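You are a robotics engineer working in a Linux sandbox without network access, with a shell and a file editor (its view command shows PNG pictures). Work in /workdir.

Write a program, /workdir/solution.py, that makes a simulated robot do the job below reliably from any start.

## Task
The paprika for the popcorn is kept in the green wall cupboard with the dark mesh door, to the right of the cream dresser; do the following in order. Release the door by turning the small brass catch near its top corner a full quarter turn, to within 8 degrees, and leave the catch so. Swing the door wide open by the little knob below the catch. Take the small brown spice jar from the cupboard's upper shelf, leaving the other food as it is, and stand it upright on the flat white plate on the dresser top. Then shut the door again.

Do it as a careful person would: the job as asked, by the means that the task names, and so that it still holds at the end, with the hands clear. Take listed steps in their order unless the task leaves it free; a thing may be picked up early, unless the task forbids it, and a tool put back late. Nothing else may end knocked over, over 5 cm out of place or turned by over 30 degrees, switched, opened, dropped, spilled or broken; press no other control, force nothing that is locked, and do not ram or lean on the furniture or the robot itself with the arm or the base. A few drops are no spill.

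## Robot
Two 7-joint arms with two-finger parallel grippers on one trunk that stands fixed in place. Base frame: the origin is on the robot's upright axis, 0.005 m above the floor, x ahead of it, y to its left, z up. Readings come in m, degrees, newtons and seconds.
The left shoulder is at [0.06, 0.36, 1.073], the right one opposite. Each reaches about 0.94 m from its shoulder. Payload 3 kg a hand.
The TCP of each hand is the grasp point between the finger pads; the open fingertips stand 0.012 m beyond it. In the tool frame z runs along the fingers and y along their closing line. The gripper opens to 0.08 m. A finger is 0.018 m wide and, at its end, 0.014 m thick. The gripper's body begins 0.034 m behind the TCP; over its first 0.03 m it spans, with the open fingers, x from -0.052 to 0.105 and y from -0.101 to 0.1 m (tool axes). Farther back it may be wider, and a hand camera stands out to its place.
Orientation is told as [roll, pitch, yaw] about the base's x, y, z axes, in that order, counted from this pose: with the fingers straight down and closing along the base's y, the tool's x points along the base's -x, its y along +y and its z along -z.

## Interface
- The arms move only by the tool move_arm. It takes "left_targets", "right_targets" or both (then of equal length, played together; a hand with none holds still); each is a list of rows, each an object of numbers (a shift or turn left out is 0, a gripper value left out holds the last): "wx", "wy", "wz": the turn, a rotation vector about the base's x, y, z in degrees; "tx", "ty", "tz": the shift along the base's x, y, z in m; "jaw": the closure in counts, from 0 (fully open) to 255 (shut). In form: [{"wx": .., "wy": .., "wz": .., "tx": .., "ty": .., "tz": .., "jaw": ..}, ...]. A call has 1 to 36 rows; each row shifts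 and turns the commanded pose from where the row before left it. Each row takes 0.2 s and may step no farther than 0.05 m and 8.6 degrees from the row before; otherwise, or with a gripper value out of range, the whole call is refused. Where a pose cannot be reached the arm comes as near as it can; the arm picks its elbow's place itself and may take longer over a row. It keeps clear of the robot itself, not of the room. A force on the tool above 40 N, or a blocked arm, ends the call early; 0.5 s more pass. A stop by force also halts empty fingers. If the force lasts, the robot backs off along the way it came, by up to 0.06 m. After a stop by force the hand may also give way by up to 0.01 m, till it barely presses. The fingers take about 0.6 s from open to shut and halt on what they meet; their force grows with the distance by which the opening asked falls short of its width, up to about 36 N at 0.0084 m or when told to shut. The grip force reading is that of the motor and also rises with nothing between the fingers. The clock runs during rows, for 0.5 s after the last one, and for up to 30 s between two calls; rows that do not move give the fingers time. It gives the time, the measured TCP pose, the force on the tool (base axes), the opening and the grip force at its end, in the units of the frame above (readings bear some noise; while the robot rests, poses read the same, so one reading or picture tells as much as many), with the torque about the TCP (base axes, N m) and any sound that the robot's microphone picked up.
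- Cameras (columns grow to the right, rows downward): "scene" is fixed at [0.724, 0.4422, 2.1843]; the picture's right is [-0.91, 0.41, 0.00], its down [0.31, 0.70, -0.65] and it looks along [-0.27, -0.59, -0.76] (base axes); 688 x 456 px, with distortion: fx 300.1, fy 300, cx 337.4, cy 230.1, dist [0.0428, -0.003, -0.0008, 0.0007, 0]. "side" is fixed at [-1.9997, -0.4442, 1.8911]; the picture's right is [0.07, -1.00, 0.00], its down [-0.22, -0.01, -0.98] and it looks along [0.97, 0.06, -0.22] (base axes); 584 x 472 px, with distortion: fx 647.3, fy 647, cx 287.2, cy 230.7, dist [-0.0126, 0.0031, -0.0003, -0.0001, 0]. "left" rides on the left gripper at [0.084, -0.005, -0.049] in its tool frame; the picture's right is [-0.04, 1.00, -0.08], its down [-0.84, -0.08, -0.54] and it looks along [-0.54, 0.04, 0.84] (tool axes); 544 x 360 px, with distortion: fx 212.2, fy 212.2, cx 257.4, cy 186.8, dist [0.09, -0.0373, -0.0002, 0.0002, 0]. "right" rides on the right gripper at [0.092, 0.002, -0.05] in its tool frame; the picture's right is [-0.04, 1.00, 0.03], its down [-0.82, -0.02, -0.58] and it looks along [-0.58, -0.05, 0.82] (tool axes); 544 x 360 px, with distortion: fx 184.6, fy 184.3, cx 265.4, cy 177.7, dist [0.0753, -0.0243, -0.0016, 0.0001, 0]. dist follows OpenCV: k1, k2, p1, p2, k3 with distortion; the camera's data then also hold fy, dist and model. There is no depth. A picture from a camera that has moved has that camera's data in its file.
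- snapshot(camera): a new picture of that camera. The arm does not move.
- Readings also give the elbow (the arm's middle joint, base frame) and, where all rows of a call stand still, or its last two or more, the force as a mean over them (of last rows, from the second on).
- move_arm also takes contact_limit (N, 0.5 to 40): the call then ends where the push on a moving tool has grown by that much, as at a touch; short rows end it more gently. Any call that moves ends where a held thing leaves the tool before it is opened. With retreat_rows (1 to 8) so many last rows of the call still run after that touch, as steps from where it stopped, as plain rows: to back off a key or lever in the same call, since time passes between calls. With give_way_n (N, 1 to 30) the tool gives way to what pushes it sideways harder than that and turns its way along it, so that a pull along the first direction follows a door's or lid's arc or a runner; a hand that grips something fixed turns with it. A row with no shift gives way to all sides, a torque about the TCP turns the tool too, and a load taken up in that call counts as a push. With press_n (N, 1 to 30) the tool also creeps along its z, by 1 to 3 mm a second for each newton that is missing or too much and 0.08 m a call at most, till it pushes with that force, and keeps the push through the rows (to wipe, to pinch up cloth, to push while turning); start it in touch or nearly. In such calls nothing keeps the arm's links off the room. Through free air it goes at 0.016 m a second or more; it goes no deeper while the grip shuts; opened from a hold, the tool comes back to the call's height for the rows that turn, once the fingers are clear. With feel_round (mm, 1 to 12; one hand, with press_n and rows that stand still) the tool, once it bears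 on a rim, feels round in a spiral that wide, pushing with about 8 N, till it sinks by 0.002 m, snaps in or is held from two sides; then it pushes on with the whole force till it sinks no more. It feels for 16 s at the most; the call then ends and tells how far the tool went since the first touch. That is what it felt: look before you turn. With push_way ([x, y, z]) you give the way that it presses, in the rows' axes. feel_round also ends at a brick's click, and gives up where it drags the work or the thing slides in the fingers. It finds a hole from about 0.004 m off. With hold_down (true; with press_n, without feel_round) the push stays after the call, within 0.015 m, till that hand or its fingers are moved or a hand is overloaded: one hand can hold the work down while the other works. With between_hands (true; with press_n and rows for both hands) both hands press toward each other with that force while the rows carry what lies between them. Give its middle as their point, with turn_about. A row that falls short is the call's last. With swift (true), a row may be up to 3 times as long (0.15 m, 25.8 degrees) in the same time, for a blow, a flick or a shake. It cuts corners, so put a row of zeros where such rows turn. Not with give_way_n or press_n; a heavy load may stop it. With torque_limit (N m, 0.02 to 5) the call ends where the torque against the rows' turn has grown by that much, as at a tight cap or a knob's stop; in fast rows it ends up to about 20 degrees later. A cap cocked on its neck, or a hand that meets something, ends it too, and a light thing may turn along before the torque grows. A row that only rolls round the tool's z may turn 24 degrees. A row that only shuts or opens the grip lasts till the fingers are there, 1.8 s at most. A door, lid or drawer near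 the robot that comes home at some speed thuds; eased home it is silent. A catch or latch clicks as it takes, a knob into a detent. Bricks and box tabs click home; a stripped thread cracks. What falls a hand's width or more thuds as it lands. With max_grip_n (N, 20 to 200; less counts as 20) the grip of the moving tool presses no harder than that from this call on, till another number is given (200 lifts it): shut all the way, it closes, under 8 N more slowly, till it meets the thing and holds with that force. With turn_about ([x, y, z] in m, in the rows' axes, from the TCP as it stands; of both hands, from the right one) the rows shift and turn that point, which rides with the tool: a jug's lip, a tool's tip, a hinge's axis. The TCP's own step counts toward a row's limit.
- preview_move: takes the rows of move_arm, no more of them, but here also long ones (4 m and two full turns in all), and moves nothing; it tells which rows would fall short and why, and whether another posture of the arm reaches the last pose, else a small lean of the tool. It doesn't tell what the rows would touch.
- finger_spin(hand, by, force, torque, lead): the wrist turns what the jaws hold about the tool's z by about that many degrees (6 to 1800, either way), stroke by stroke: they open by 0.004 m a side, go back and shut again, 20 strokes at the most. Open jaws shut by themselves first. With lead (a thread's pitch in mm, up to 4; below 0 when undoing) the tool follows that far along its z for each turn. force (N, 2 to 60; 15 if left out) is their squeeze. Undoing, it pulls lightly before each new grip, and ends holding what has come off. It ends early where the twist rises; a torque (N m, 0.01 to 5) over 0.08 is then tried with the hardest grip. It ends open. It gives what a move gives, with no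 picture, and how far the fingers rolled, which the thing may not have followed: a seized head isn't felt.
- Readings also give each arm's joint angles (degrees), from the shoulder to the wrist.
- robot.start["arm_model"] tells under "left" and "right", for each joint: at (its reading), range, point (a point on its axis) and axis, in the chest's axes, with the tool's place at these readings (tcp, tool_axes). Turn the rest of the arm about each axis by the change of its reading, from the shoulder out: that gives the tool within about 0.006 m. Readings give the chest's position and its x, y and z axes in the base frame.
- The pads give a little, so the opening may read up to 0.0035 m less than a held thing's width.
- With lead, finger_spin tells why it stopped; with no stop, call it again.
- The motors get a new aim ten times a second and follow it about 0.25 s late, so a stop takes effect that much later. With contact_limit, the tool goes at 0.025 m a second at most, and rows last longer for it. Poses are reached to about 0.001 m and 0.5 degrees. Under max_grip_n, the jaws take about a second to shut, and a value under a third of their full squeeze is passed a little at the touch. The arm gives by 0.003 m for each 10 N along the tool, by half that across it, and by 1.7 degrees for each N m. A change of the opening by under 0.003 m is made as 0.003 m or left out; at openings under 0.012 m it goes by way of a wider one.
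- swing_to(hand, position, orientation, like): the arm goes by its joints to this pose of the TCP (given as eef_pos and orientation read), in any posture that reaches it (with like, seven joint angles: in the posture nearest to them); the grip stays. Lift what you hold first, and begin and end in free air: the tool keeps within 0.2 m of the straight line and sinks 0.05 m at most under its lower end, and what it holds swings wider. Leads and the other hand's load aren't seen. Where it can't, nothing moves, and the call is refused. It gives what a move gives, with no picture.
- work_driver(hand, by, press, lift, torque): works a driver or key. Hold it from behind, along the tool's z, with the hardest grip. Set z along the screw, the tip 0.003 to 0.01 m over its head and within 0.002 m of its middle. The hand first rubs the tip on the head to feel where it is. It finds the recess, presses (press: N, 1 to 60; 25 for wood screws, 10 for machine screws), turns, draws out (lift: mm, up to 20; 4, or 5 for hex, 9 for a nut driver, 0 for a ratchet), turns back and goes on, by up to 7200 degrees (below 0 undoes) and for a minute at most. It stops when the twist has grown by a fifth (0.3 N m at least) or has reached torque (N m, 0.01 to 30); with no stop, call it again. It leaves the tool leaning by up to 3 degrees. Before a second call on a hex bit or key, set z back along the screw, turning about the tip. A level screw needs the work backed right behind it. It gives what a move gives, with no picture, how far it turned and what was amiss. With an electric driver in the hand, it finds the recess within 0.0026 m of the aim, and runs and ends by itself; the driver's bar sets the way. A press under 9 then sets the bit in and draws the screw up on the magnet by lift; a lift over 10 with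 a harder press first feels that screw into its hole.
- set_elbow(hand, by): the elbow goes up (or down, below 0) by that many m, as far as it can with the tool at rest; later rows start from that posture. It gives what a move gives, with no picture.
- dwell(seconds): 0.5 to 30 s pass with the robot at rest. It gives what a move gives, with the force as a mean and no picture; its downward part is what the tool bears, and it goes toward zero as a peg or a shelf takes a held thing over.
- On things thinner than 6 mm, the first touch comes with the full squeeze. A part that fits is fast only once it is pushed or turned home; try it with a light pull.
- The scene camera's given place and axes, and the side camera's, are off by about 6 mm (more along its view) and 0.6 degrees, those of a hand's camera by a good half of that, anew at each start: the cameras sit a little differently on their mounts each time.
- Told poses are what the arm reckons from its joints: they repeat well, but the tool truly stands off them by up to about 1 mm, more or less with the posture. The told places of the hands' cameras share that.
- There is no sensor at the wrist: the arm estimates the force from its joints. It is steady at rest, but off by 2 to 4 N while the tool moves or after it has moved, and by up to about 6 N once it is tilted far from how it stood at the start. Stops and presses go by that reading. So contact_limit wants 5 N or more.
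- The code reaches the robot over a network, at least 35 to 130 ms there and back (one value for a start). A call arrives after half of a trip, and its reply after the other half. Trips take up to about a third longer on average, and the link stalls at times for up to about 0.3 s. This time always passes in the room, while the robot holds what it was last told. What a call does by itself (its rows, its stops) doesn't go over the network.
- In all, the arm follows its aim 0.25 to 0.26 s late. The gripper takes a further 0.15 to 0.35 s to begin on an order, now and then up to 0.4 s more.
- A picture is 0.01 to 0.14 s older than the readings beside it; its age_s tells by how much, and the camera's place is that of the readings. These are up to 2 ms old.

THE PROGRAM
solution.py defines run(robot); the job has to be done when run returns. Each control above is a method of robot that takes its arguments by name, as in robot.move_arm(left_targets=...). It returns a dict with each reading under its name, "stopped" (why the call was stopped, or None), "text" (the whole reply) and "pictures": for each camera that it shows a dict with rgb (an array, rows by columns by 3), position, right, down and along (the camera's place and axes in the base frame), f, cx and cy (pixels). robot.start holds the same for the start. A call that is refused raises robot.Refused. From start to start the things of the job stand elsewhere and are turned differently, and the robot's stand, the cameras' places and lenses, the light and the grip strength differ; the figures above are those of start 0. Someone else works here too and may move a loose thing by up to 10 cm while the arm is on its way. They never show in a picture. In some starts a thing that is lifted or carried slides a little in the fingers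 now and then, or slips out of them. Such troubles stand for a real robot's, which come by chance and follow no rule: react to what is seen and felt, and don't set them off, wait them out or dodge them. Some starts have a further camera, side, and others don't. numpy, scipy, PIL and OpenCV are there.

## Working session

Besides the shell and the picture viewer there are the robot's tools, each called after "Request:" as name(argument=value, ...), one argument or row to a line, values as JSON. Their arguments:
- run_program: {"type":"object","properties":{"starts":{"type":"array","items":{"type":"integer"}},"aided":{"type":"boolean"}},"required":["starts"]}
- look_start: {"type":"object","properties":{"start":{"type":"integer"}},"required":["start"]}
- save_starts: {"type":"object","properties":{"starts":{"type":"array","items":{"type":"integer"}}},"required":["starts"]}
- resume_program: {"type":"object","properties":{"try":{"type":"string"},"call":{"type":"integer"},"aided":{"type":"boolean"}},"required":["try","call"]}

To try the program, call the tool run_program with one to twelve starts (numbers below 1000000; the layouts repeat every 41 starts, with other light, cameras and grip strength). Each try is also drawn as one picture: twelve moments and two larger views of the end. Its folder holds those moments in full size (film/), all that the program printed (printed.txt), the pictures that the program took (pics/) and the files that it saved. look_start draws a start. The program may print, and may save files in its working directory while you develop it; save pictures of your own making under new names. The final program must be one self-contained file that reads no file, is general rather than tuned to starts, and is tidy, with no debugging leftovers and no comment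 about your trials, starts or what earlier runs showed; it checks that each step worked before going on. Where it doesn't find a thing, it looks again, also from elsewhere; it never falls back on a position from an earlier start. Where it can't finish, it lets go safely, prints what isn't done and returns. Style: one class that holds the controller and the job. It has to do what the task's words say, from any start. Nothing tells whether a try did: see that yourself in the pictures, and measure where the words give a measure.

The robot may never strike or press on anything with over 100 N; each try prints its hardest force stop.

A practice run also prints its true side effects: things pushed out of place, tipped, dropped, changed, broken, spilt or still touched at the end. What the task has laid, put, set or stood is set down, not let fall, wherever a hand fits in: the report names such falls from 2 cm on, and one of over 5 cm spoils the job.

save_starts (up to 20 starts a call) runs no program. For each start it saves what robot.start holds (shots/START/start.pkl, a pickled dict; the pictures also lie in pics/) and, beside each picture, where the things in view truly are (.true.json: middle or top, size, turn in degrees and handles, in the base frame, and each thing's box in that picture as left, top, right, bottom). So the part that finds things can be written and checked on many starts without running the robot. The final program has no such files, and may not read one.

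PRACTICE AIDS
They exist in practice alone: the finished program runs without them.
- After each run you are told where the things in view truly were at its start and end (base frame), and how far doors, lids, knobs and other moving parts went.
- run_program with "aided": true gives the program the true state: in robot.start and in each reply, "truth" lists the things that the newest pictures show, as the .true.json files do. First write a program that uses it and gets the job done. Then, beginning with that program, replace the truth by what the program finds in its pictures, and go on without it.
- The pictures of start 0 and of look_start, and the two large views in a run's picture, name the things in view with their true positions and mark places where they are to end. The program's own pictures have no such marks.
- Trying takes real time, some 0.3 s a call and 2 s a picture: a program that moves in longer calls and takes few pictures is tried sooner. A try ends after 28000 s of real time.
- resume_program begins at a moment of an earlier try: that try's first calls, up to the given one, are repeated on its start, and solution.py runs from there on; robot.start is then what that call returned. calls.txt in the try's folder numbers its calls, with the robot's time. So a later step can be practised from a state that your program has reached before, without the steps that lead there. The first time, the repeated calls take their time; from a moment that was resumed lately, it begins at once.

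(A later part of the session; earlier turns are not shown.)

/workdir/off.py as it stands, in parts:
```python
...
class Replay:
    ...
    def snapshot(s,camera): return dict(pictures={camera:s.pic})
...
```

View /workdir/v/a.png

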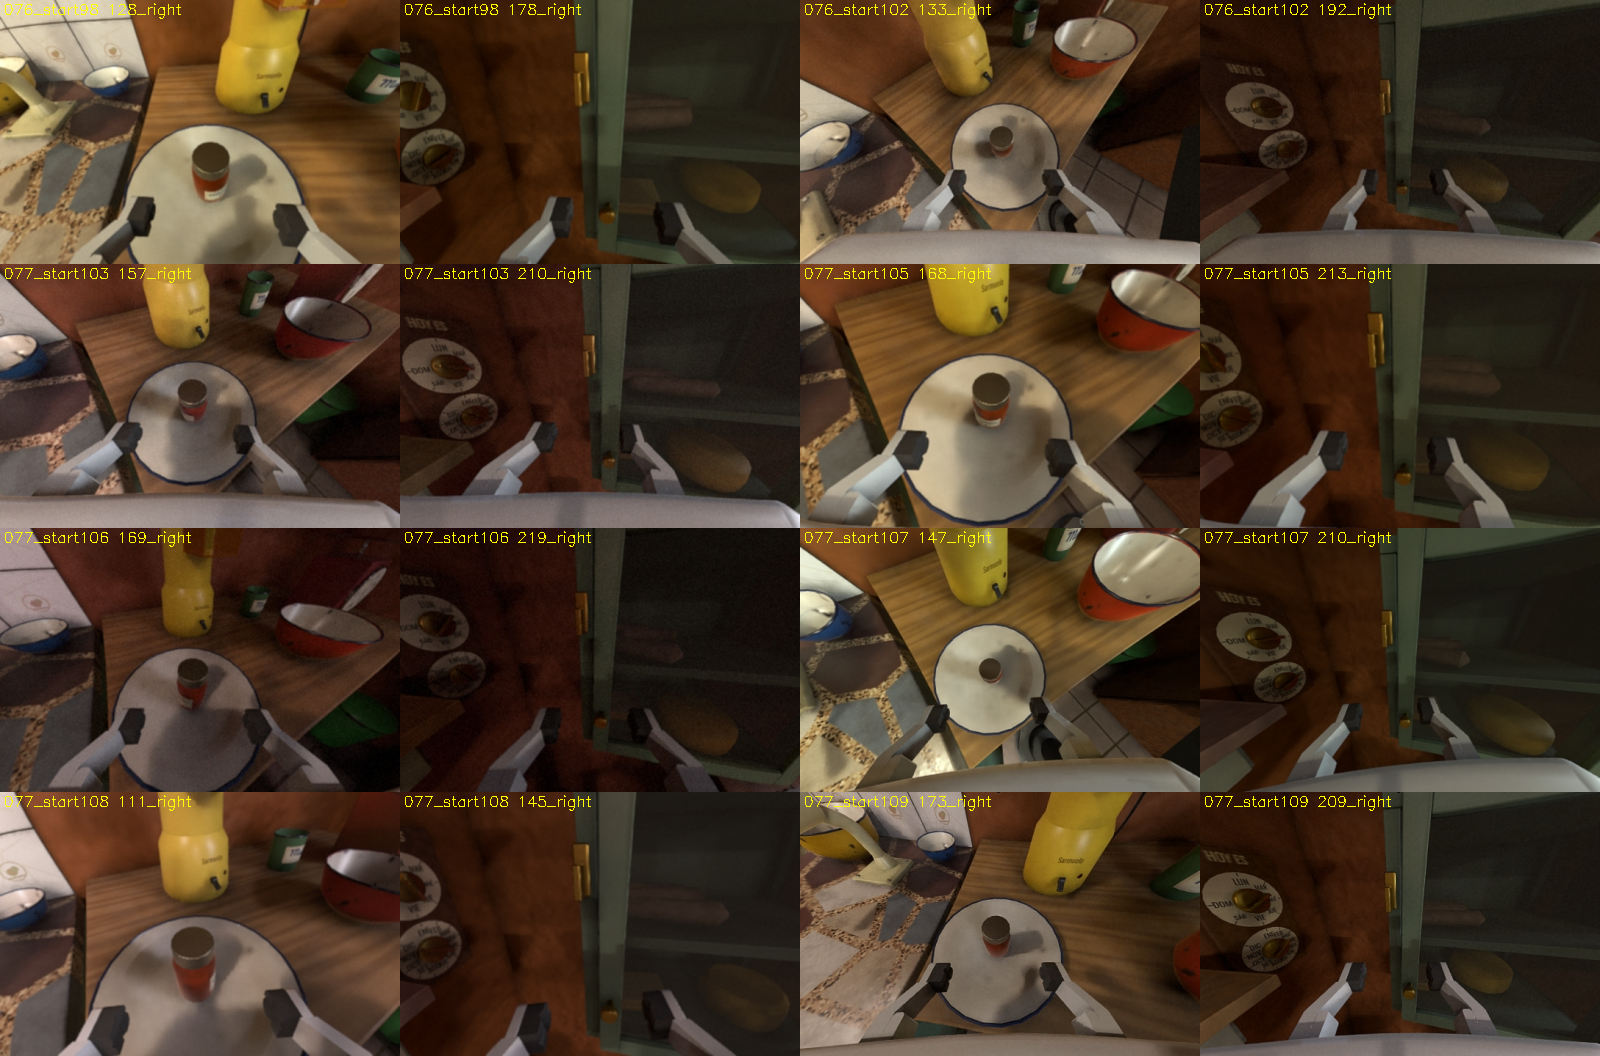

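Request:
run_program(
  starts=[111,112,113,114,115,116,117,118,119,120],
)

```text
start 111: the program ran to its end; ended at 305 s after 145 calls; force stops 0; side effects: none; picture: runs/079_start111/film.png
truly, at the start (base frame, m): 
truly, at the end (base frame, m): meat safe catch middle [0.655, -0.752, 1.519], turned to 90.0 degrees (shut 0.0, open 90.0); meat safe door middle [0.445, -0.784, 1.423], turned to -0.0 degrees (shut 0.0, open 105.0); spice jar middle [0.612, 0.122, 0.91], turned 175.0 degrees; enamel plate middle [0.615, 0.125, 0.874], turned 3.0 degrees; dry salami middle [0.551, -0.889, 1.453], turned -180.0 degrees; grater crank middle [0.615, 0.506, 0.951], turned to 0.0 degrees (shut 0.0, open 360.0); dry salami middle [0.545, -0.95, 1.453], turned -177.0 degrees; sunflower oil bottle middle [0.893, 0.441, 1.56], turned -87.0 degrees; ham sandwich middle [0.566, -0.894, 1.237]; mould drawer middle [0.892, 0.089, 1.32], slid to 0.0 (shut 0.0, open 0.122); bench light switch middle [0.983, 0.256, 1.207], turned to 30.0 degrees (shut -30.0, open 30.0); napkin ring drawer middle [0.923, -0.474, 1.32], slid to 0.0 (shut 0.0, open 0.122); tea ball drawer middle [0.929, -0.587, 1.32], slid to 0.0 (shut 0.0, open 0.122); enamel mug middle [0.862, 0.059, 1.444], turned -137.0 degrees
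truly, parts that move: meat safe catch turns from 0 (shut) to 90 (open) degrees: -0 at the start, -0 to 90 on the way, 90 at the end; meat safe door turns from 0 (shut) to 105 (open) degrees: 0 at the start, 0 to 105 on the way, -0 at the end; grater crank turns from 0 (shut) to 360 (open) degrees: 0 at the start, 0 to 0 on the way, 0 at the end; mould drawer slides from 0 (shut) to 122 (open) mm: 0 at the start, 0 to 0 on the way, 0 at the end; bench light switch turns from -30 (shut) to 30 (open) degrees: 30 at the start, 30 to 30 on the way, 30 at the end; dial scale pan slides from 0 (shut) to 30 (open) mm: 0 at the start, 0 to 0 on the way, 0 at the end; tea ball drawer slides from 0 (shut) to 122 (open) mm: 0 at the start, 0 to 0 on the way, 0 at the end; napkin ring drawer slides from 0 (shut) to 122 (open) mm: 0 at the start, 0 to 0 on the way, 0 at the end

start 112: the program ran to its end; ended at 460 s after 184 calls; force stops 0; side effects: none; picture: runs/079_start112/film.png
truly, at the start (base frame, m): 
truly, at the end (base frame, m): meat safe catch middle [0.636, -0.815, 1.511], turned to 90.0 degrees (shut 0.0, open 90.0); meat safe door middle [0.424, -0.82, 1.415], turned to -0.0 degrees (shut 0.0, open 105.0); spice jar middle [0.706, 0.062, 0.9], turned -93.0 degrees; enamel plate middle [0.705, 0.061, 0.865], turned -4.0 degrees; dry salami middle [0.477, -0.916, 1.444], turned -163.0 degrees; dry salami middle [0.502, -1.005, 1.444], turned 176.0 degrees; ham sandwich middle [0.53, -0.944, 1.228]; grater crank middle [0.753, 0.438, 0.943], turned to 0.0 degrees (shut 0.0, open 360.0); napkin ring drawer middle [0.936, -0.573, 1.311], slid to 0.0 (shut 0.0, open 0.122); tea ball drawer middle [0.929, -0.685, 1.311], slid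 to 0.0 (shut 0.0, open 0.122)
truly, parts that move: meat safe catch turns from 0 (shut) to 90 (open) degrees: -0 at the start, -0 to 90 on the way, 90 at the end; meat safe door turns from 0 (shut) to 105 (open) degrees: 0 at the start, 0 to 105 on the way, -0 at the end; grater crank turns from 0 (shut) to 360 (open) degrees: 0 at the start, 0 to 0 on the way, 0 at the end; calendar weekday dial turns from 0 (shut) to 270 (open) degrees: 248.6 at the start, 248.6 to 248.6 on the way, 248.6 at the end; egg cup drawer slides from 0 (shut) to 122 (open) mm: 0 at the start, 0 to 0 on the way, 0 at the end; dial scale pan slides from 0 (shut) to 30 (open) mm: 0 at the start, 0 to 0 on the way, 0 at the end; cake candle drawer slides from 0 (shut) to 122 (open) mm: 0 at the start, 0 to 0 on the way, 0 at the end; left shutter turns from 0 (shut) to 170 (open) degrees: 169.5 at the start, 169.5 to 169.5 on the way, 169.5 at the end

start 113: the program ran to its end; ended at 441 s after 167 calls; force stops 0; side effects: none; picture: runs/079_start113/film.png
truly, at the start (base frame, m): meat safe catch middle [0.515, -0.86, 1.491], turned to -0.0 degrees (shut 0.0, open 90.0); meat safe door middle [0.318, -0.86, 1.41], turned to 0.0 degrees (shut 0.0, open 105.0); spice jar middle [0.172, -0.924, 1.458], turned 100.0 degrees; enamel plate middle [0.601, -0.055, 0.861], turned 173.0 degrees; grater crank middle [0.69, 0.387, 0.938], turned to 0.0 degrees (shut 0.0, open 360.0); cheese wheel middle [0.238, -1.055, 1.241], turned -145.0 degrees; dry salami middle [0.424, -0.963, 1.44], turned 179.0 degrees; ham sandwich middle [0.42, -0.987, 1.224]; sunflower oil bottle middle [0.954, 0.279, 1.547], turned -96.0 degrees
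truly, at the end (base frame, m): meat safe catch middle [0.53, -0.861, 1.506], turned to 90.0 degrees (shut 0.0, open 90.0); meat safe door middle [0.318, -0.86, 1.41], turned to -0.0 degrees (shut 0.0, open 105.0); spice jar middle [0.597, -0.049, 0.894], turned -139.0 degrees; enamel plate middle [0.601, -0.055, 0.861], turned 173.0 degrees; dry salami middle [0.424, -0.963, 1.44], turned 179.0 degrees; grater crank middle [0.69, 0.387, 0.938], turned to 0.0 degrees (shut 0.0, open 360.0); napkin ring drawer middle [0.839, -0.63, 1.307], slid to 0.0 (shut 0.0, open 0.122); tea ball drawer middle [0.827, -0.742, 1.307], slid to 0.0 (shut 0.0, open 0.122); ham sandwich middle [0.42, -0.987, 1.224]; dry salami middle [0.389, -1.047, 1.44], turned 174.0 degrees; egg cup drawer middle [0.851, -0.518, 1.307], slid to 0.0 (shut 0.0, open 0.122); sunflower oil bottle middle [0.954, 0.279, 1.547], turned -96.0 degrees
truly, parts that move: meat safe catch turns from 0 (shut) to 90 (open) degrees: -0 at the start, -0 to 90 on the way, 90 at the end; meat safe door turns from 0 (shut) to 105 (open) degrees: 0 at the start, 0 to 105 on the way, -0 at the end; grater crank turns from 0 (shut) to 360 (open) degrees: 0 at the start, 0 to 0 on the way, 0 at the end; egg cup drawer slides from 0 (shut) to 122 (open) mm: 0 at the start, 0 to 0 on the way, 0 at the end; dial scale pan slides from 0 (shut) to 30 (open) mm: 0 at the start, 0 to 0 on the way, 0 at the end; toothpick drawer slides from 0 (shut) to 122 (open) mm: 0 at the start, 0 to 0 on the way, 0 at the end; napkin ring drawer slides from 0 (shut) to 122 (open) mm: 0 at the start, 0 to 0 on the way, 0 at the end; piping drawer slides from 0 (shut) to 122 (open) mm: 0 at the start, 0 to 0 on the way, 0 at the end

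start 114: the program ran to its end; ended at 434 s after 177 calls; force stops 0; side effects: spice broken; spice was dropped, not set down; spice jar was let fall 6147 cm into its place; picture: runs/079_start114/film.png
truly, at the start (base frame, m): meat safe catch middle [0.617, -0.821, 1.493], turned to -0.0 degrees (shut 0.0, open 90.0); meat safe door middle [0.42, -0.835, 1.412], turned to 0.0 degrees (shut 0.0, open 105.0); spice jar middle [0.36, -1.017, 1.463], turned 3.0 degrees; enamel plate middle [0.67, 0.056, 0.863], turned -2.0 degrees; grater crank middle [0.703, 0.435, 0.94], turned to 0.0 degrees (shut 0.0, open 360.0); cheese wheel middle [0.327, -1.022, 1.247], turned -163.0 degrees
truly, at the end (base frame, m): meat safe catch middle [0.632, -0.821, 1.508], turned to 90.0 degrees (shut 0.0, open 90.0); meat safe door middle [0.42, -0.835, 1.412], turned to 0.0 degrees (shut 0.0, open 105.0); enamel plate middle [0.67, 0.056, 0.863], turned -2.0 degrees; dry salami middle [0.508, -0.906, 1.442], turned 173.0 degrees; grater crank middle [0.703, 0.435, 0.94], turned to 0.0 degrees (shut 0.0, open 360.0); dry salami middle [0.505, -1.009, 1.442], turned 178.0 degrees; ham sandwich middle [0.531, -0.955, 1.226]; napkin ring drawer middle [0.924, -0.569, 1.309], slid to 0.0 (shut 0.0, open 0.122); tea ball drawer middle [0.92, -0.681, 1.309], slid to 0.0 (shut 0.0, open 0.122)
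truly, parts that move: meat safe catch turns from 0 (shut) to 90 (open) degrees: -0 at the start, -0 to 90 on the way, 90 at the end; meat safe door turns from 0 (shut) to 105 (open) degrees: 0 at the start, 0 to 105 on the way, 0 at the end; grater crank turns from 0 (shut) to 360 (open) degrees: 0 at the start, 0 to 0 on the way, 0 at the end; dial scale pan slides from 0 (shut) to 30 (open) mm: 0 at the start, 0 to 0 on the way, 0 at the end; tea ball drawer slides from 0 (shut) to 122 (open) mm: 0 at the start, 0 to 0 on the way, 0 at the end; napkin ring drawer slides from 0 (shut) to 122 (open) mm: 0 at the start, 0 to 0 on the way, 0 at the end; calendar weekday dial turns from 0 (shut) to 270 (open) degrees: 64.1 at the start, 64.1 to 64.1 on the way, 64.1 at the end; calendar month dial turns from 0 (shut) to 308 (open) degrees: 27.2 at the start, 27.2 to 27.2 on the way, 27.2 at the end
At 248 s: stopped in row 5 (right hand): the held thing left the tool; the commanded pose is now the measured one
At 250 s: heard: crash
Not done: stand the jar on the plate (no jar stands on the upper shelf).

start 115: the program ran to its end; ended at 297 s after 134 calls; force stops 0; side effects: none; picture: runs/079_start115/film.png
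truly, at the start (base frame, m): meat safe catch middle [0.525, -0.835, 1.49], turned to -0.0 degrees (shut 0.0, open 90.0); meat safe door middle [0.328, -0.834, 1.41], turned to 0.0 degrees (shut 0.0, open 105.0); spice jar middle [0.427, -0.883, 1.456], turned 43.0 degrees; enamel plate middle [0.646, 0.035, 0.86], turned -6.0 degrees; cheese wheel middle [0.26, -1.021, 1.245], turned 169.0 degrees; grater crank middle [0.71, 0.41, 0.938], turned to 0.0 degrees (shut 0.0, open 360.0); lard pot middle [0.967, 0.426, 1.428], turned -96.0 degrees; ham sandwich middle [0.428, -0.962, 1.223]; lard pot lid middle [0.967, 0.426, 1.443], turned -96.0 degrees; dry salami middle [0.43, -0.952, 1.439], turned 167.0 degrees
truly, at the end (base frame, m): meat safe catch middle [0.54, -0.837, 1.506], turned to 90.0 degrees (shut 0.0, open 90.0); meat safe door middle [0.328, -0.834, 1.41], turned to -0.0 degrees (shut 0.0, open 105.0); spice jar middle [0.637, 0.038, 0.892], turned 117.0 degrees; enamel plate middle [0.646, 0.035, 0.86], turned -6.0 degrees; dry salami middle [0.43, -0.952, 1.439], turned 167.0 degrees; grater crank middle [0.71, 0.41, 0.938], turned to 0.0 degrees (shut 0.0, open 360.0); dry salami middle [0.397, -1.021, 1.439], turned 173.0 degrees; ham sandwich middle [0.428, -0.962, 1.223]; lard pot middle [0.967, 0.426, 1.428], turned -96.0 degrees; lard pot lid middle [0.967, 0.426, 1.443], turned -96.0 degrees; napkin ring drawer middle [0.851, -0.608, 1.306], slid to 0.0 (shut 0.0, open 0.122); tea ball drawer middle [0.838, -0.72, 1.306], slid to 0.0 (shut 0.0, open 0.122)
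truly, parts that move: meat safe catch turns from 0 (shut) to 90 (open) degrees: -0 at the start, -0 to 90 on the way, 90 at the end; meat safe door turns from 0 (shut) to 105 (open) degrees: 0 at the start, 0 to 105 on the way, -0 at the end; grater crank turns from 0 (shut) to 360 (open) degrees: 0 at the start, 0 to 0 on the way, 0 at the end; dial scale pan slides from 0 (shut) to 30 (open) mm: 0 at the start, 0 to 0 on the way, 0 at the end; egg cup drawer slides from 0 (shut) to 122 (open) mm: 0 at the start, 0 to 0 on the way, 0 at the end; cake candle drawer slides from 0 (shut) to 122 (open) mm: 0 at the start, 0 to 0 on the way, 0 at the end; napkin ring drawer slides from 0 (shut) to 122 (open) mm: 0 at the start, 0 to 0 on the way, 0 at the end; tea ball drawer slides from 0 (shut) to 122 (open) mm: 0 at the start, 0 to 0 on the way, 0 at the end

start 116: the program ran to its end; ended at 259 s after 118 calls; force stops 0; side effects: none; picture: runs/079_start116/film.png
truly, at the start (base frame, m): meat safe catch middle [0.732, -0.73, 1.5], turned to -0.0 degrees (shut 0.0, open 90.0); meat safe door middle [0.539, -0.769, 1.42], turned to 0.0 degrees (shut 0.0, open 105.0); spice jar middle [0.464, -0.837, 1.465], turned 77.0 degrees; enamel plate middle [0.672, 0.146, 0.87], turned 5.0 degrees; cheese wheel middle [0.454, -0.897, 1.254], turned -162.0 degrees; grater crank middle [0.657, 0.527, 0.948], turned to 0.0 degrees (shut 0.0, open 360.0); sandwich press lid middle [0.014, -0.803, 0.943], turned to -0.0 degrees (shut 0.0, open 100.0); left shutter middle [0.073, -0.965, 1.65], turned to 166.0 degrees (shut 0.0, open 170.0); lard pot middle [0.906, 0.595, 1.438], turned -85.0 degrees; dry salami middle [0.591, -0.838, 1.45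], turned -144.0 degrees; lard pot lid middle [0.906, 0.595, 1.453], turned -85.0 degrees; sandwich press plug middle [-0.038, -1.104, 1.14], turned -175.0 degrees; sunflower oil bottle middle [0.937, 0.473, 1.557], turned -85.0 degrees; mould drawer middle [0.951, 0.121, 1.316], slid to 0.0 (shut 0.0, open 0.122)
truly, at the end (base frame, m): meat safe catch middle [0.747, -0.729, 1.516], turned to 90.0 degrees (shut 0.0, open 90.0); meat safe door middle [0.539, -0.769, 1.42], turned to -0.0 degrees (shut 0.0, open 105.0); spice jar middle [0.659, 0.148, 0.901], turned 178.0 degrees; enamel plate middle [0.672, 0.146, 0.87], turned 5.0 degrees; dry salami middle [0.591, -0.838, 1.45], turned -144.0 degrees; dry salami middle [0.654, -0.887, 1.45], turned -154.0 degrees; grater crank middle [0.657, 0.527, 0.948], turned to 0.0 degrees (shut 0.0, open 360.0); ham sandwich middle [0.664, -0.874, 1.233]; tea ball drawer middle [1.015, -0.553, 1.316], slid to 0.0 (shut 0.0, open 0.122); napkin ring drawer middle [1.004, -0.441, 1.316], slid to 0.0 (shut 0.0, open 0.122); lard pot middle [0.906, 0.595, 1.438], turned -85.0 degrees; lard pot lid middle [0.906, 0.595, 1.453], turned -85.0 degrees; sunflower oil bottle middle [0.937, 0.473, 1.557], turned -85.0 degrees; cheese wheel middle [0.454, -0.897, 1.254], turned -162.0 degrees; mould drawer middle [0.951, 0.121, 1.316], slid to 0.0 (shut 0.0, open 0.122)
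truly, parts that move: meat safe catch turns from 0 (shut) to 90 (open) degrees: -0 at the start, -0 to 90 on the way, 90 at the end; meat safe door turns from 0 (shut) to 105 (open) degrees: 0 at the start, 0 to 105 on the way, -0 at the end; grater crank turns from 0 (shut) to 360 (open) degrees: 0 at the start, 0 to 0 on the way, 0 at the end; sandwich press lid turns from 0 (shut) to 100 (open) degrees: -0 at the start, -0 to -0 on the way, -0 at the end; left shutter turns from 0 (shut) to 170 (open) degrees: 166 at the start, 166 to 166 on the way, 166 at the end; mould drawer slides from 0 (shut) to 122 (open) mm: 0 at the start, 0 to 0 on the way, 0 at the end; tea ball drawer slides from 0 (shut) to 122 (open) mm: 0 at the start, 0 to 0 on the way, 0 at the end; napkin ring drawer slides from 0 (shut) to 122 (open) mm: 0 at the start, 0 to 0 on the way, 0 at the end

start 117: the program ran to its end; ended at 399 s after 156 calls; force stops 0; side effects: none; picture: runs/079_start117/film.png
truly, at the start (base frame, m): meat safe catch middle [0.598, -0.795, 1.491], turned to -0.0 degrees (shut 0.0, open 90.0); meat safe door middle [0.402, -0.804, 1.411], turned to 0.0 degrees (shut 0.0, open 105.0); spice jar middle [0.256, -0.866, 1.461], turned 68.0 degrees; enamel plate middle [0.636, 0.028, 0.861], turned -84.0 degrees; cheese wheel middle [0.304, -0.987, 1.242], turned -153.0 degrees; grater crank middle [0.716, 0.458, 0.939], turned to 0.0 degrees (shut 0.0, open 360.0); dry salami middle [0.497, -0.865, 1.44], turned 157.0 degrees
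truly, at the end (base frame, m): meat safe catch middle [0.614, -0.796, 1.507], turned to 90.0 degrees (shut 0.0, open 90.0); meat safe door middle [0.402, -0.804, 1.411], turned to -0.0 degrees (shut 0.0, open 105.0); spice jar middle [0.63, 0.025, 0.897], turned -177.0 degrees; enamel plate middle [0.636, 0.028, 0.861], turned -84.0 degrees; dry salami middle [0.497, -0.865, 1.44], turned 157.0 degrees; dry salami middle [0.489, -0.954, 1.44], turned 171.0 degrees; grater crank middle [0.716, 0.458, 0.939], turned to 0.0 degrees (shut 0.0, open 360.0); ham sandwich middle [0.509, -0.927, 1.224]; napkin ring drawer middle [0.912, -0.551, 1.307], slid to 0.0 (shut 0.0, open 0.122); tea ball drawer middle [0.905, -0.663, 1.307], slid to 0.0 (shut 0.0, open 0.122); egg cup drawer middle [0.918, -0.438, 1.307], slid to 0.0 (shut 0.0, open 0.122)
truly, parts that move: meat safe catch turns from 0 (shut) to 90 (open) degrees: -0 at the start, -0 to 90 on the way, 90 at the end; meat safe door turns from 0 (shut) to 105 (open) degrees: 0 at the start, 0 to 105 on the way, -0 at the end; grater crank turns from 0 (shut) to 360 (open) degrees: 0 at the start, 0 to 0 on the way, 0 at the end; dial scale pan slides from 0 (shut) to 30 (open) mm: 0 at the start, 0 to 0 on the way, 0 at the end; egg cup drawer slides from 0 (shut) to 122 (open) mm: 0 at the start, 0 to 0 on the way, 0 at the end; cake candle drawer slides from 0 (shut) to 122 (open) mm: 0 at the start, 0 to 0 on the way, 0 at the end; napkin ring drawer slides from 0 (shut) to 122 (open) mm: 0 at the start, 0 to 0 on the way, 0 at the end; tea ball drawer slides from 0 (shut) to 122 (open) mm: 0 at the start, 0 to 0 on the way, 0 at the end

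start 118: the program ran to its end; ended at 388 s after 155 calls; force stops 0; side effects: none; picture: runs/079_start118/film.png
truly, at the start (base frame, m): meat safe catch middle [0.659, -0.767, 1.499], turned to -0.0 degrees (shut 0.0, open 90.0); meat safe door middle [0.462, -0.782, 1.419], turned to 0.0 degrees (shut 0.0, open 105.0); spice jar middle [0.325, -0.903, 1.467], turned -22.0 degrees; enamel plate middle [0.682, 0.054, 0.869], turned 175.0 degrees; dial scale pan middle [0.786, -0.463, 1.057], slid to 0.0 (shut 0.0, open 0.03); enamel mug middle [0.903, -0.303, 1.439], turned 171.0 degrees; egg cup drawer middle [0.968, -0.401, 1.315], slid to 0.0 (shut 0.0, open 0.122); cake candle drawer middle [0.971, -0.288, 1.315], slid to 0.0 (shut 0.0, open 0.122); grater crank middle [0.74, 0.489, 0.947], turned to 0.0 degrees (shut 0.0, open 360.0); napkin ring drawer middle [0.964, -0.514, 1.315], slid to 0.0 (shut 0.0, open 0.122); dial scale middle [0.787, -0.463, 0.939], turned -92.0 degrees; toothpick drawer middle [0.975, -0.175, 1.315], slid to 0.0 (shut 0.0, open 0.122)
truly, at the end (base frame, m): meat safe catch middle [0.674, -0.768, 1.514], turned to 90.0 degrees (shut 0.0, open 90.0); meat safe door middle [0.462, -0.782, 1.419], turned to -0.0 degrees (shut 0.0, open 105.0); spice jar middle [0.678, 0.056, 0.903], turned 74.0 degrees; enamel plate middle [0.68, 0.055, 0.869], turned 175.0 degrees; dry salami middle [0.569, -0.869, 1.448], turned -176.0 degrees; grater crank middle [0.74, 0.489, 0.947], turned to 0.0 degrees (shut 0.0, open 360.0); ham sandwich middle [0.573, -0.902, 1.232]; napkin ring drawer middle [0.964, -0.514, 1.315], slid to 0.0 (shut 0.0, open 0.122); dry salami middle [0.547, -0.963, 1.448], turned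 178.0 degrees; enamel mug middle [0.903, -0.303, 1.439], turned 171.0 degrees; tea ball drawer middle [0.961, -0.627, 1.315], slid to 0.0 (shut 0.0, open 0.122); egg cup drawer middle [0.968, -0.401, 1.315], slid to 0.0 (shut 0.0, open 0.122)
truly, parts that move: meat safe catch turns from 0 (shut) to 90 (open) degrees: -0 at the start, -0 to 90 on the way, 90 at the end; meat safe door turns from 0 (shut) to 105 (open) degrees: 0 at the start, 0 to 105 on the way, -0 at the end; dial scale pan slides from 0 (shut) to 30 (open) mm: 0 at the start, 0 to 0 on the way, 0 at the end; egg cup drawer slides from 0 (shut) to 122 (open) mm: 0 at the start, 0 to 0 on the way, 0 at the end; cake candle drawer slides from 0 (shut) to 122 (open) mm: 0 at the start, 0 to 0 on the way, 0 at the end; grater crank turns from 0 (shut) to 360 (open) degrees: 0 at the start, 0 to 0 on the way, 0 at the end; napkin ring drawer slides from 0 (shut) to 122 (open) mm: 0 at the start, 0 to 0 on the way, 0 at the end; toothpick drawer slides from 0 (shut) to 122 (open) mm: 0 at the start, 0 to 0 on the way, 0 at the end

start 119: the program ran to its end; ended at 279 s after 126 calls; force stops 0; side effects: none; picture: runs/079_start119/film.png
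truly, at the start (base frame, m): meat safe catch middle [0.695, -0.714, 1.492], turned to -0.0 degrees (shut 0.0, open 90.0); meat safe door middle [0.501, -0.748, 1.411], turned to 0.0 degrees (shut 0.0, open 105.0); spice jar middle [0.52, -0.783, 1.461], turned -57.0 degrees; enamel plate middle [0.657, 0.164, 0.862], turned 4.0 degrees; cheese wheel middle [0.437, -0.875, 1.246], turned -123.0 degrees; grater crank middle [0.651, 0.544, 0.939], turned to 0.0 degrees (shut 0.0, open 360.0); mould drawer middle [0.935, 0.132, 1.308], slid to 0.0 (shut 0.0, open 0.122); lard pot middle [0.902, 0.607, 1.429], turned -86.0 degrees; sandwich press lid middle [-0.024, -0.769, 0.935], turned to -0.0 degrees (shut 0.0, open 100.0); lard pot lid middle [0.902, 0.607, 1.445], turned -86.0 degrees; sunflower oil bottle middle [0.93, 0.484, 1.548], turned -86.0 degrees; enamel mug middle [0.905, 0.101, 1.432], turned -136.0 degrees; left shutter middle [0.017, -0.906, 1.642], turned to 158.6 degrees (shut 0.0, open 170.0)
truly, at the end (base frame, m): meat safe catch middle [0.71, -0.713, 1.507], turned to 90.0 degrees (shut 0.0, open 90.0); meat safe door middle [0.501, -0.748, 1.411], turned to -0.0 degrees (shut 0.0, open 105.0); spice jar middle [0.653, 0.166, 0.897], turned 0.0 degrees; enamel plate middle [0.657, 0.164, 0.862], turned 4.0 degrees; dry salami middle [0.579, -0.839, 1.44], turned -168.0 degrees; dry salami middle [0.589, -0.914, 1.44], turned -170.0 degrees; napkin ring drawer middle [0.974, -0.431, 1.308], slid to 0.0 (shut 0.0, open 0.122); grater crank middle [0.651, 0.544, 0.939], turned to 0.0 degrees (shut 0.0, open 360.0); ham sandwich middle [0.624, -0.856, 1.225]; tea ball drawer middle [0.982, -0.544, 1.308], slid to 0.0 (shut 0.0, open 0.122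); mould drawer middle [0.935, 0.132, 1.308], slid to 0.0 (shut 0.0, open 0.122); lard pot middle [0.902, 0.607, 1.429], turned -86.0 degrees; lard pot lid middle [0.902, 0.607, 1.445], turned -86.0 degrees; sunflower oil bottle middle [0.93, 0.484, 1.548], turned -86.0 degrees; enamel mug middle [0.905, 0.101, 1.432], turned -136.0 degrees; egg cup drawer middle [0.966, -0.319, 1.308], slid to 0.0 (shut 0.0, open 0.122)
truly, parts that move: meat safe catch turns from 0 (shut) to 90 (open) degrees: -0 at the start, -0 to 90 on the way, 90 at the end; meat safe door turns from 0 (shut) to 105 (open) degrees: 0 at the start, 0 to 105 on the way, -0 at the end; grater crank turns from 0 (shut) to 360 (open) degrees: 0 at the start, 0 to 0 on the way, 0 at the end; mould drawer slides from 0 (shut) to 122 (open) mm: 0 at the start, 0 to 0 on the way, 0 at the end; sandwich press lid turns from 0 (shut) to 100 (open) degrees: -0 at the start, -0 to -0 on the way, -0 at the end; left shutter turns from 0 (shut) to 170 (open) degrees: 158.6 at the start, 158.6 to 158.6 on the way, 158.6 at the end; dial scale pan slides from 0 (shut) to 30 (open) mm: 0 at the start, 0 to 0 on the way, 0 at the end; cake candle drawer slides from 0 (shut) to 122 (open) mm: 0 at the start, 0 to 0 on the way, 0 at the end

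start 120: the program ran to its end; ended at 466 s after 176 calls; force stops 0; side effects: none; picture: runs/079_start120/film.png
truly, at the start (base frame, m): meat safe catch middle [0.619, -0.783, 1.5], turned to -0.0 degrees (shut 0.0, open 90.0); meat safe door middle [0.424, -0.808, 1.42], turned to 0.0 degrees (shut 0.0, open 105.0); spice jar middle [0.285, -0.924, 1.468], turned 154.0 degrees; enamel plate middle [0.624, 0.095, 0.87], turned 1.0 degrees; lard pot middle [0.891, 0.526, 1.438], turned -89.0 degrees; grater crank middle [0.637, 0.475, 0.948], turned to 0.0 degrees (shut 0.0, open 360.0); lard pot lid middle [0.891, 0.526, 1.453], turned -89.0 degrees; cheese wheel middle [0.4, -0.977, 1.253], turned 138.0 degrees; sunflower oil bottle middle [0.913, 0.401, 1.557], turned -89.0 degrees
truly, at the end (base frame, m): meat safe catch middle [0.635, -0.783, 1.515], turned to 90.0 degrees (shut 0.0, open 90.0); meat safe door middle [0.424, -0.808, 1.42], turned to -0.0 degrees (shut 0.0, open 105.0); spice jar middle [0.622, 0.099, 0.904], turned -96.0 degrees; enamel plate middle [0.624, 0.095, 0.87], turned 1.0 degrees; dry salami middle [0.544, -0.886, 1.448], turned -160.0 degrees; lard pot middle [0.891, 0.526, 1.438], turned -89.0 degrees; grater crank middle [0.637, 0.475, 0.948], turned to 0.0 degrees (shut 0.0, open 360.0); lard pot lid middle [0.891, 0.526, 1.453], turned -89.0 degrees; sunflower oil bottle middle [0.913, 0.401, 1.557], turned -89.0 degrees; ham sandwich middle [0.541, -0.922, 1.233]; napkin ring drawer middle [0.912, -0.515, 1.316], slid to 0.0 (shut 0.0, open 0.122); dry salami middle [0.518, -0.984, 1.448], turned -179.0 degrees; tea ball drawer middle [0.915, -0.628, 1.316], slid to 0.0 (shut 0.0, open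 0.122)
truly, parts that move: meat safe catch turns from 0 (shut) to 90 (open) degrees: -0 at the start, -0 to 90 on the way, 90 at the end; meat safe door turns from 0 (shut) to 105 (open) degrees: 0 at the start, 0 to 105 on the way, -0 at the end; grater crank turns from 0 (shut) to 360 (open) degrees: 0 at the start, 0 to 0 on the way, 0 at the end; dial scale pan slides from 0 (shut) to 30 (open) mm: 0 at the start, 0 to 0 on the way, 0 at the end; tea ball drawer slides from 0 (shut) to 122 (open) mm: 0 at the start, 0 to 0 on the way, 0 at the end; napkin ring drawer slides from 0 (shut) to 122 (open) mm: 0 at the start, 0 to 0 on the way, 0 at the end; cake candle drawer slides from 0 (shut) to 122 (open) mm: 0 at the start, 0 to 0 on the way, 0 at the end; toothpick drawer slides from 0 (shut) to 122 (open) mm: 0 at the start, 0 to 0 on the way, 0 at the end
```

```bash
cd /workdir; cat runs/079_start114/printed.txt; sed -n 60,135p runs/079_start114/calls.txt | cut -c1-220; ls runs/079_start114/pics | grep png | tr '\n' ' '; ls runs/079_start114/film
```

```text
At 248 s: stopped in row 5 (right hand): the held thing left the tool; the commanded pose is now the measured one
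At 250 s: heard: crash
Not done: stand the jar on the plate (no jar stands on the upper shelf).
60 146.6 s move_arm
61 150.4 s move_arm
62 154.0 s move_arm
63 157.6 s move_arm
64 161.2 s move_arm
65 164.9 s move_arm
66 168.5 s move_arm
67 173.9 s move_arm
68 177.5 s move_arm
69 181.2 s move_arm
70 184.8 s move_arm
71 188.2 s move_arm
72 191.7 s move_arm
73 196.1 s move_arm
74 200.9 s move_arm
75 204.6 s move_arm
76 205.6 s set_elbow
77 206.4 s move_arm
78 207.7 s set_elbow
79 209.0 s set_elbow
80 211.0 s move_arm
81 211.1 s snapshot
82 214.2 s move_arm
83 216.4 s move_arm
84 219.6 s move_arm
85 221.3 s move_arm
86 222.5 s move_arm
87 222.6 s snapshot
88 226.0 s move_arm
89 227.1 s move_arm
90 227.2 s snapshot
91 229.8 s move_arm
92 231.4 s move_arm
93 233.2 s move_arm
94 234.0 s move_arm
95 235.8 s move_arm
96 236.8 s move_arm
97 237.7 s move_arm
98 238.6 s move_arm
99 240.0 s move_arm
100 241.7 s move_arm
101 243.3 s move_arm
102 245.0 s move_arm
103 248.3 s move_arm
104 250.3 s move_arm
105 252.6 s move_arm
106 254.7 s move_arm
107 256.4 s move_arm
108 257.6 s move_arm
109 260.6 s move_arm
110 261.9 s set_elbow
111 263.1 s move_arm
112 263.9 s move_arm
113 264.0 s snapshot
114 265.6 s move_arm
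115 265.7 s snapshot
116 267.4 s move_arm
117 267.5 s snapshot
118 269.8 s move_arm
119 269.9 s snapshot
120 272.1 s move_arm
121 272.2 s snapshot
122 273.9 s move_arm
123 275.4 s move_arm
124 288.5 s move_arm
125 291.1 s move_arm
126 292.2 s set_elbow
127 294.4 s move_arm
128 296.7 s move_arm
129 298.9 s move_arm
130 300.0 s set_elbow
131 302.6 s move_arm
132 305.3 s move_arm
133 306.5 s set_elbow
134 310.3 s move_arm
135 314.3 s move_arm
000_left.png 000_right.png 000_scene.png 000_side.png 004_right.png 009_right.png 012_right.png 016_right.png 024_right.png 040_right.png 056_right.png 076_right.png 078_right.png 106_right.png 113_right.png 117_right.png 142_right.png 144_right.png 147_right.png 149_right.png 151_right.png 193_right.png 206_right.png 214_right.png 00_0s.png
01_25s.png
02_41s.png
03_76s.png
04_98s.png
05_127s.png
06_158s.png
07_201s.png
08_239s.png
09_305s.png
10_361s.png
11_434s.png
```

View /workdir/runs/079_start114/film.png

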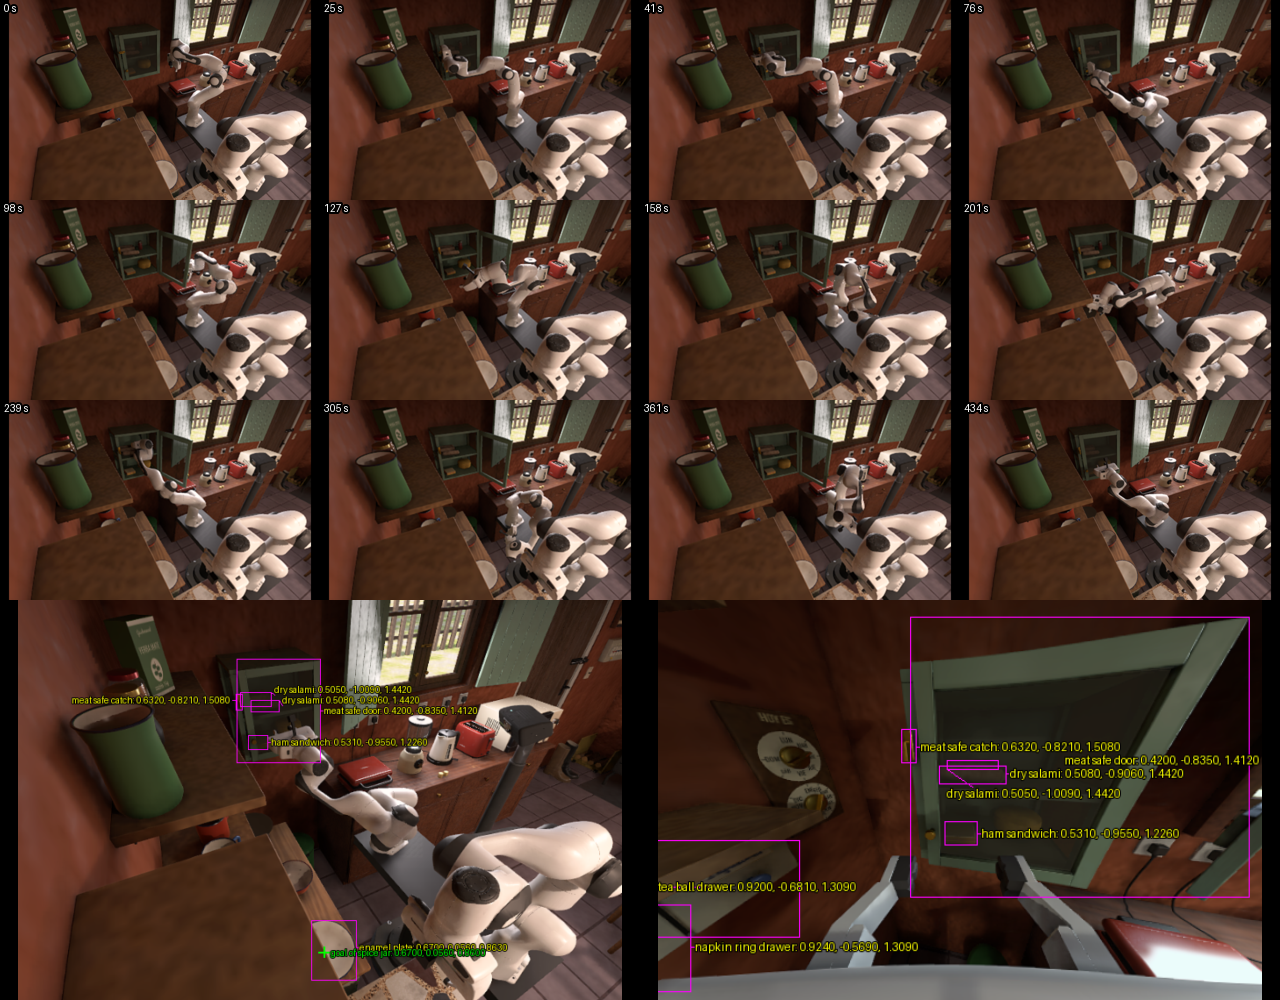

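```bash
cd /workdir; cat > solution.py <<'E'
import numpy as np
from scipy.spatial.transform import Rotation
def run(robot):
    s=robot.start
    print(s['text'][:900])
    r=robot.snapshot(camera='right')
    R=Rotation.from_euler('xyz',s['right_orientation'],degrees=True).as_matrix()@np.diag([-1.,1,-1])
    p=np.array(s['right_eef_pos'])
    print('tool axes',R.round(2).tolist())
    for t in r.get('truth',[]):
        if 'jar' in str(t.get('name','')):
            print(t)
            m=np.array(t.get('middle'))
            print('jar middle in tool',((m-p)@R).round(4))
E
```

```text
(no output)
```

Request:
resume_program(
  try="079_start114",
  call=96,
  aided=true,
)

```text
start 114: the program crashed; ended at 237 s after 1 calls; force stops 0; side effects: spice is still touched; picture: runs/080_start114/film.png
truly, at the start (base frame, m): meat safe catch middle [0.617, -0.821, 1.493], turned to -0.0 degrees (shut 0.0, open 90.0); meat safe door middle [0.42, -0.835, 1.412], turned to 0.0 degrees (shut 0.0, open 105.0); spice jar middle [0.36, -1.017, 1.463], turned 3.0 degrees; enamel plate middle [0.67, 0.056, 0.863], turned -2.0 degrees; grater crank middle [0.703, 0.435, 0.94], turned to 0.0 degrees (shut 0.0, open 360.0); cheese wheel middle [0.327, -1.022, 1.247], turned -163.0 degrees
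truly, at the end (base frame, m): meat safe catch middle [0.632, -0.821, 1.508], turned to 90.0 degrees (shut 0.0, open 90.0); meat safe door middle [0.189, -0.626, 1.412], turned to 105.0 degrees (shut 0.0, open 105.0); spice jar middle [0.37, -1.009, 1.463], turned -1.0 degrees; enamel plate middle [0.67, 0.056, 0.863], turned -2.0 degrees; dry salami middle [0.505, -1.009, 1.442], turned 178.0 degrees; dry salami middle [0.502, -1.077, 1.442], turned 168.0 degrees; dry salami middle [0.508, -0.906, 1.442], turned 172.0 degrees; cheese wheel middle [0.327, -1.022, 1.247], turned -163.0 degrees; ham sandwich middle [0.531, -0.955, 1.226]; grater crank middle [0.703, 0.435, 0.94], turned to 0.0 degrees (shut 0.0, open 360.0)
truly, parts that move: meat safe catch turns from 0 (shut) to 90 (open) degrees: -0 at the start, -0 to 90 on the way, 90 at the end; meat safe door turns from 0 (shut) to 105 (open) degrees: 0 at the start, 0 to 105 on the way, 105 at the end; grater crank turns from 0 (shut) to 360 (open) degrees: 0 at the start, 0 to 0 on the way, 0 at the end; dial scale pan slides from 0 (shut) to 30 (open) mm: 0 at the start, 0 to 0 on the way, 0 at the end; tea ball drawer slides from 0 (shut) to 122 (open) mm: 0 at the start, 0 to 0 on the way, 0 at the end; napkin ring drawer slides from 0 (shut) to 122 (open) mm: 0 at the start, 0 to 0 on the way, 0 at the end; calendar weekday dial turns from 0 (shut) to 270 (open) degrees: 64.1 at the start, 64.1 to 64.1 on the way, 64.1 at the end; calendar month dial turns from 0 (shut) to 308 (open) degrees: 27.2 at the start, 27.2 to 27.2 on the way, 27.2 at the end
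time_s: 236.8
left_eef_pos: [0.5733, 0.3602, 1.3056]
left_orientation: [0.1, 0.0, 0.0]
left_wrist_force: [-0.6, -0.7, -0.5]
left_wrist_torque: [0.05, -0.16, -0.22]
left_finger_gap: 0.0801
left_gripper_force: 0.0
left_joint angles: [-0.9, -5.7, 0.8, 90.5, 0.0, 95.2, -0.1]
left_elbow: [0.1112, 0.36, 1.3962]
right_eef_pos: [0.37, -1.0048, 1.4861]
right_orientation: [1.5, 72.4, 89.7]
right_wrist_force: [-1.7, 3.0, 1.5]
right_wrist_torque: [-0.27, -0.06, 0.09]
right_finger_gap: 0.044
right_gripper_force: 39.5
right_joint angles: [-8.5, 67.9, -120.8, 74.3, 76.2, 51.6, -182.7]
right_elbow: [0.3229, -0.471, 1.231]
right joints allow a turn about the tool's z of: [300.0, -30.0]
chest position: [-0.0, 0.0001, 1.0729]
chest axes: [[1.0, 0.0, 0.0001], [0.0, 1.0, -0.0001], [-0.0001, 0.0001, 1.0]]
tool axes [[-0.0, -1.0, -0.03], [-0.3, 0.03, -0.95], [0.95, 0.01, -0.3]]
{'name': 'spice jar', 'centre': [0.37, -1.009, 1.463], 'size': [0.045, 0.045, 0.084], 'yaw': -1.0, 'tilt': 2, 'foot_top_z': [1.421, 1.506]}
Traceback (most recent call last):
  File "solution.py", line 14, in run
    print('jar middle in tool',((m-p)@R).round(4))
                                 ~^~
TypeError: unsupported operand type(s) for -: 'NoneType' and 'float'
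```

Request:
resume_program(
  try="079_start114",
  call=102,
  aided=true,
)

```text
start 114: the program crashed; ended at 246 s after 1 calls; force stops 0; side effects: spice is still touched; picture: runs/081_start114/film.png
truly, at the start (base frame, m): meat safe catch middle [0.617, -0.821, 1.493], turned to -0.0 degrees (shut 0.0, open 90.0); meat safe door middle [0.42, -0.835, 1.412], turned to 0.0 degrees (shut 0.0, open 105.0); spice jar middle [0.36, -1.017, 1.463], turned 3.0 degrees; enamel plate middle [0.67, 0.056, 0.863], turned -2.0 degrees; grater crank middle [0.703, 0.435, 0.94], turned to 0.0 degrees (shut 0.0, open 360.0); cheese wheel middle [0.327, -1.022, 1.247], turned -163.0 degrees
truly, at the end (base frame, m): meat safe catch middle [0.632, -0.821, 1.508], turned to 90.0 degrees (shut 0.0, open 90.0); meat safe door middle [0.189, -0.626, 1.412], turned to 105.0 degrees (shut 0.0, open 105.0); spice jar middle [0.374, -0.915, 1.474], turned -9.0 degrees; enamel plate middle [0.67, 0.056, 0.863], turned -2.0 degrees; dry salami middle [0.508, -0.906, 1.442], turned 172.0 degrees; dry salami middle [0.505, -1.009, 1.442], turned 178.0 degrees; dry salami middle [0.502, -1.077, 1.442], turned 168.0 degrees; ham sandwich middle [0.531, -0.955, 1.226]; grater crank middle [0.703, 0.435, 0.94], turned to 0.0 degrees (shut 0.0, open 360.0)
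truly, parts that move: meat safe catch turns from 0 (shut) to 90 (open) degrees: -0 at the start, -0 to 90 on the way, 90 at the end; meat safe door turns from 0 (shut) to 105 (open) degrees: 0 at the start, 0 to 105 on the way, 105 at the end; grater crank turns from 0 (shut) to 360 (open) degrees: 0 at the start, 0 to 0 on the way, 0 at the end
time_s: 246.3
left_eef_pos: [0.5734, 0.3599, 1.3055]
left_orientation: [0.1, 0.0, 0.0]
left_wrist_force: [0.1, -0.7, -0.9]
left_wrist_torque: [0.11, -0.07, -0.1]
left_finger_gap: 0.0801
left_gripper_force: 0.0
left_joint angles: [-0.9, -5.7, 0.8, 90.5, 0.0, 95.2, -0.1]
left_elbow: [0.1112, 0.36, 1.3962]
right_eef_pos: [0.373, -0.8995, 1.4969]
right_orientation: [-117.8, 83.8, -33.9]
right_wrist_force: [-1.1, 4.5, 0.5]
right_wrist_torque: [0.03, -0.12, 0.17]
right_finger_gap: 0.0438
right_gripper_force: 40.1
right_joint angles: [6.5, 83.6, -127.7, 99.1, 81.5, 32.9, -179.5]
right_elbow: [0.3739, -0.39, 1.158]
right joints allow a turn about the tool's z of: [300.0, -30.0]
chest position: [0.0001, -0.0001, 1.0729]
chest axes: [[1.0, 0.0, 0.0], [0.0, 1.0, 0.0001], [0.0, -0.0001, 1.0]]
tool axes [[-0.09, -0.99, -0.11], [0.06, 0.1, -0.99], [0.99, -0.1, 0.05]]
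{'name': 'spice jar', 'centre': [0.374, -0.915, 1.474], 'size': [0.045, 0.045, 0.084], 'yaw': -9.0, 'tilt': 16, 'foot_top_z': [1.426, 1.523]}
Traceback (most recent call last):
  File "solution.py", line 14, in run
    print('jar middle in tool',((m-p)@R).round(4))
                                 ~^~
TypeError: unsupported operand type(s) for -: 'NoneType' and 'float'
```

```bash
cd /workdir; cp solution.py probe_grip.py; cp final_v6.py solution.py; ls -d runs/08*; ls runs/08*/pics
```

```text
runs/080_start114
runs/081_start114
runs/080_start114/pics:
125_right.json
125_right.png

runs/081_start114/pics:
133_right.json
133_right.png
```

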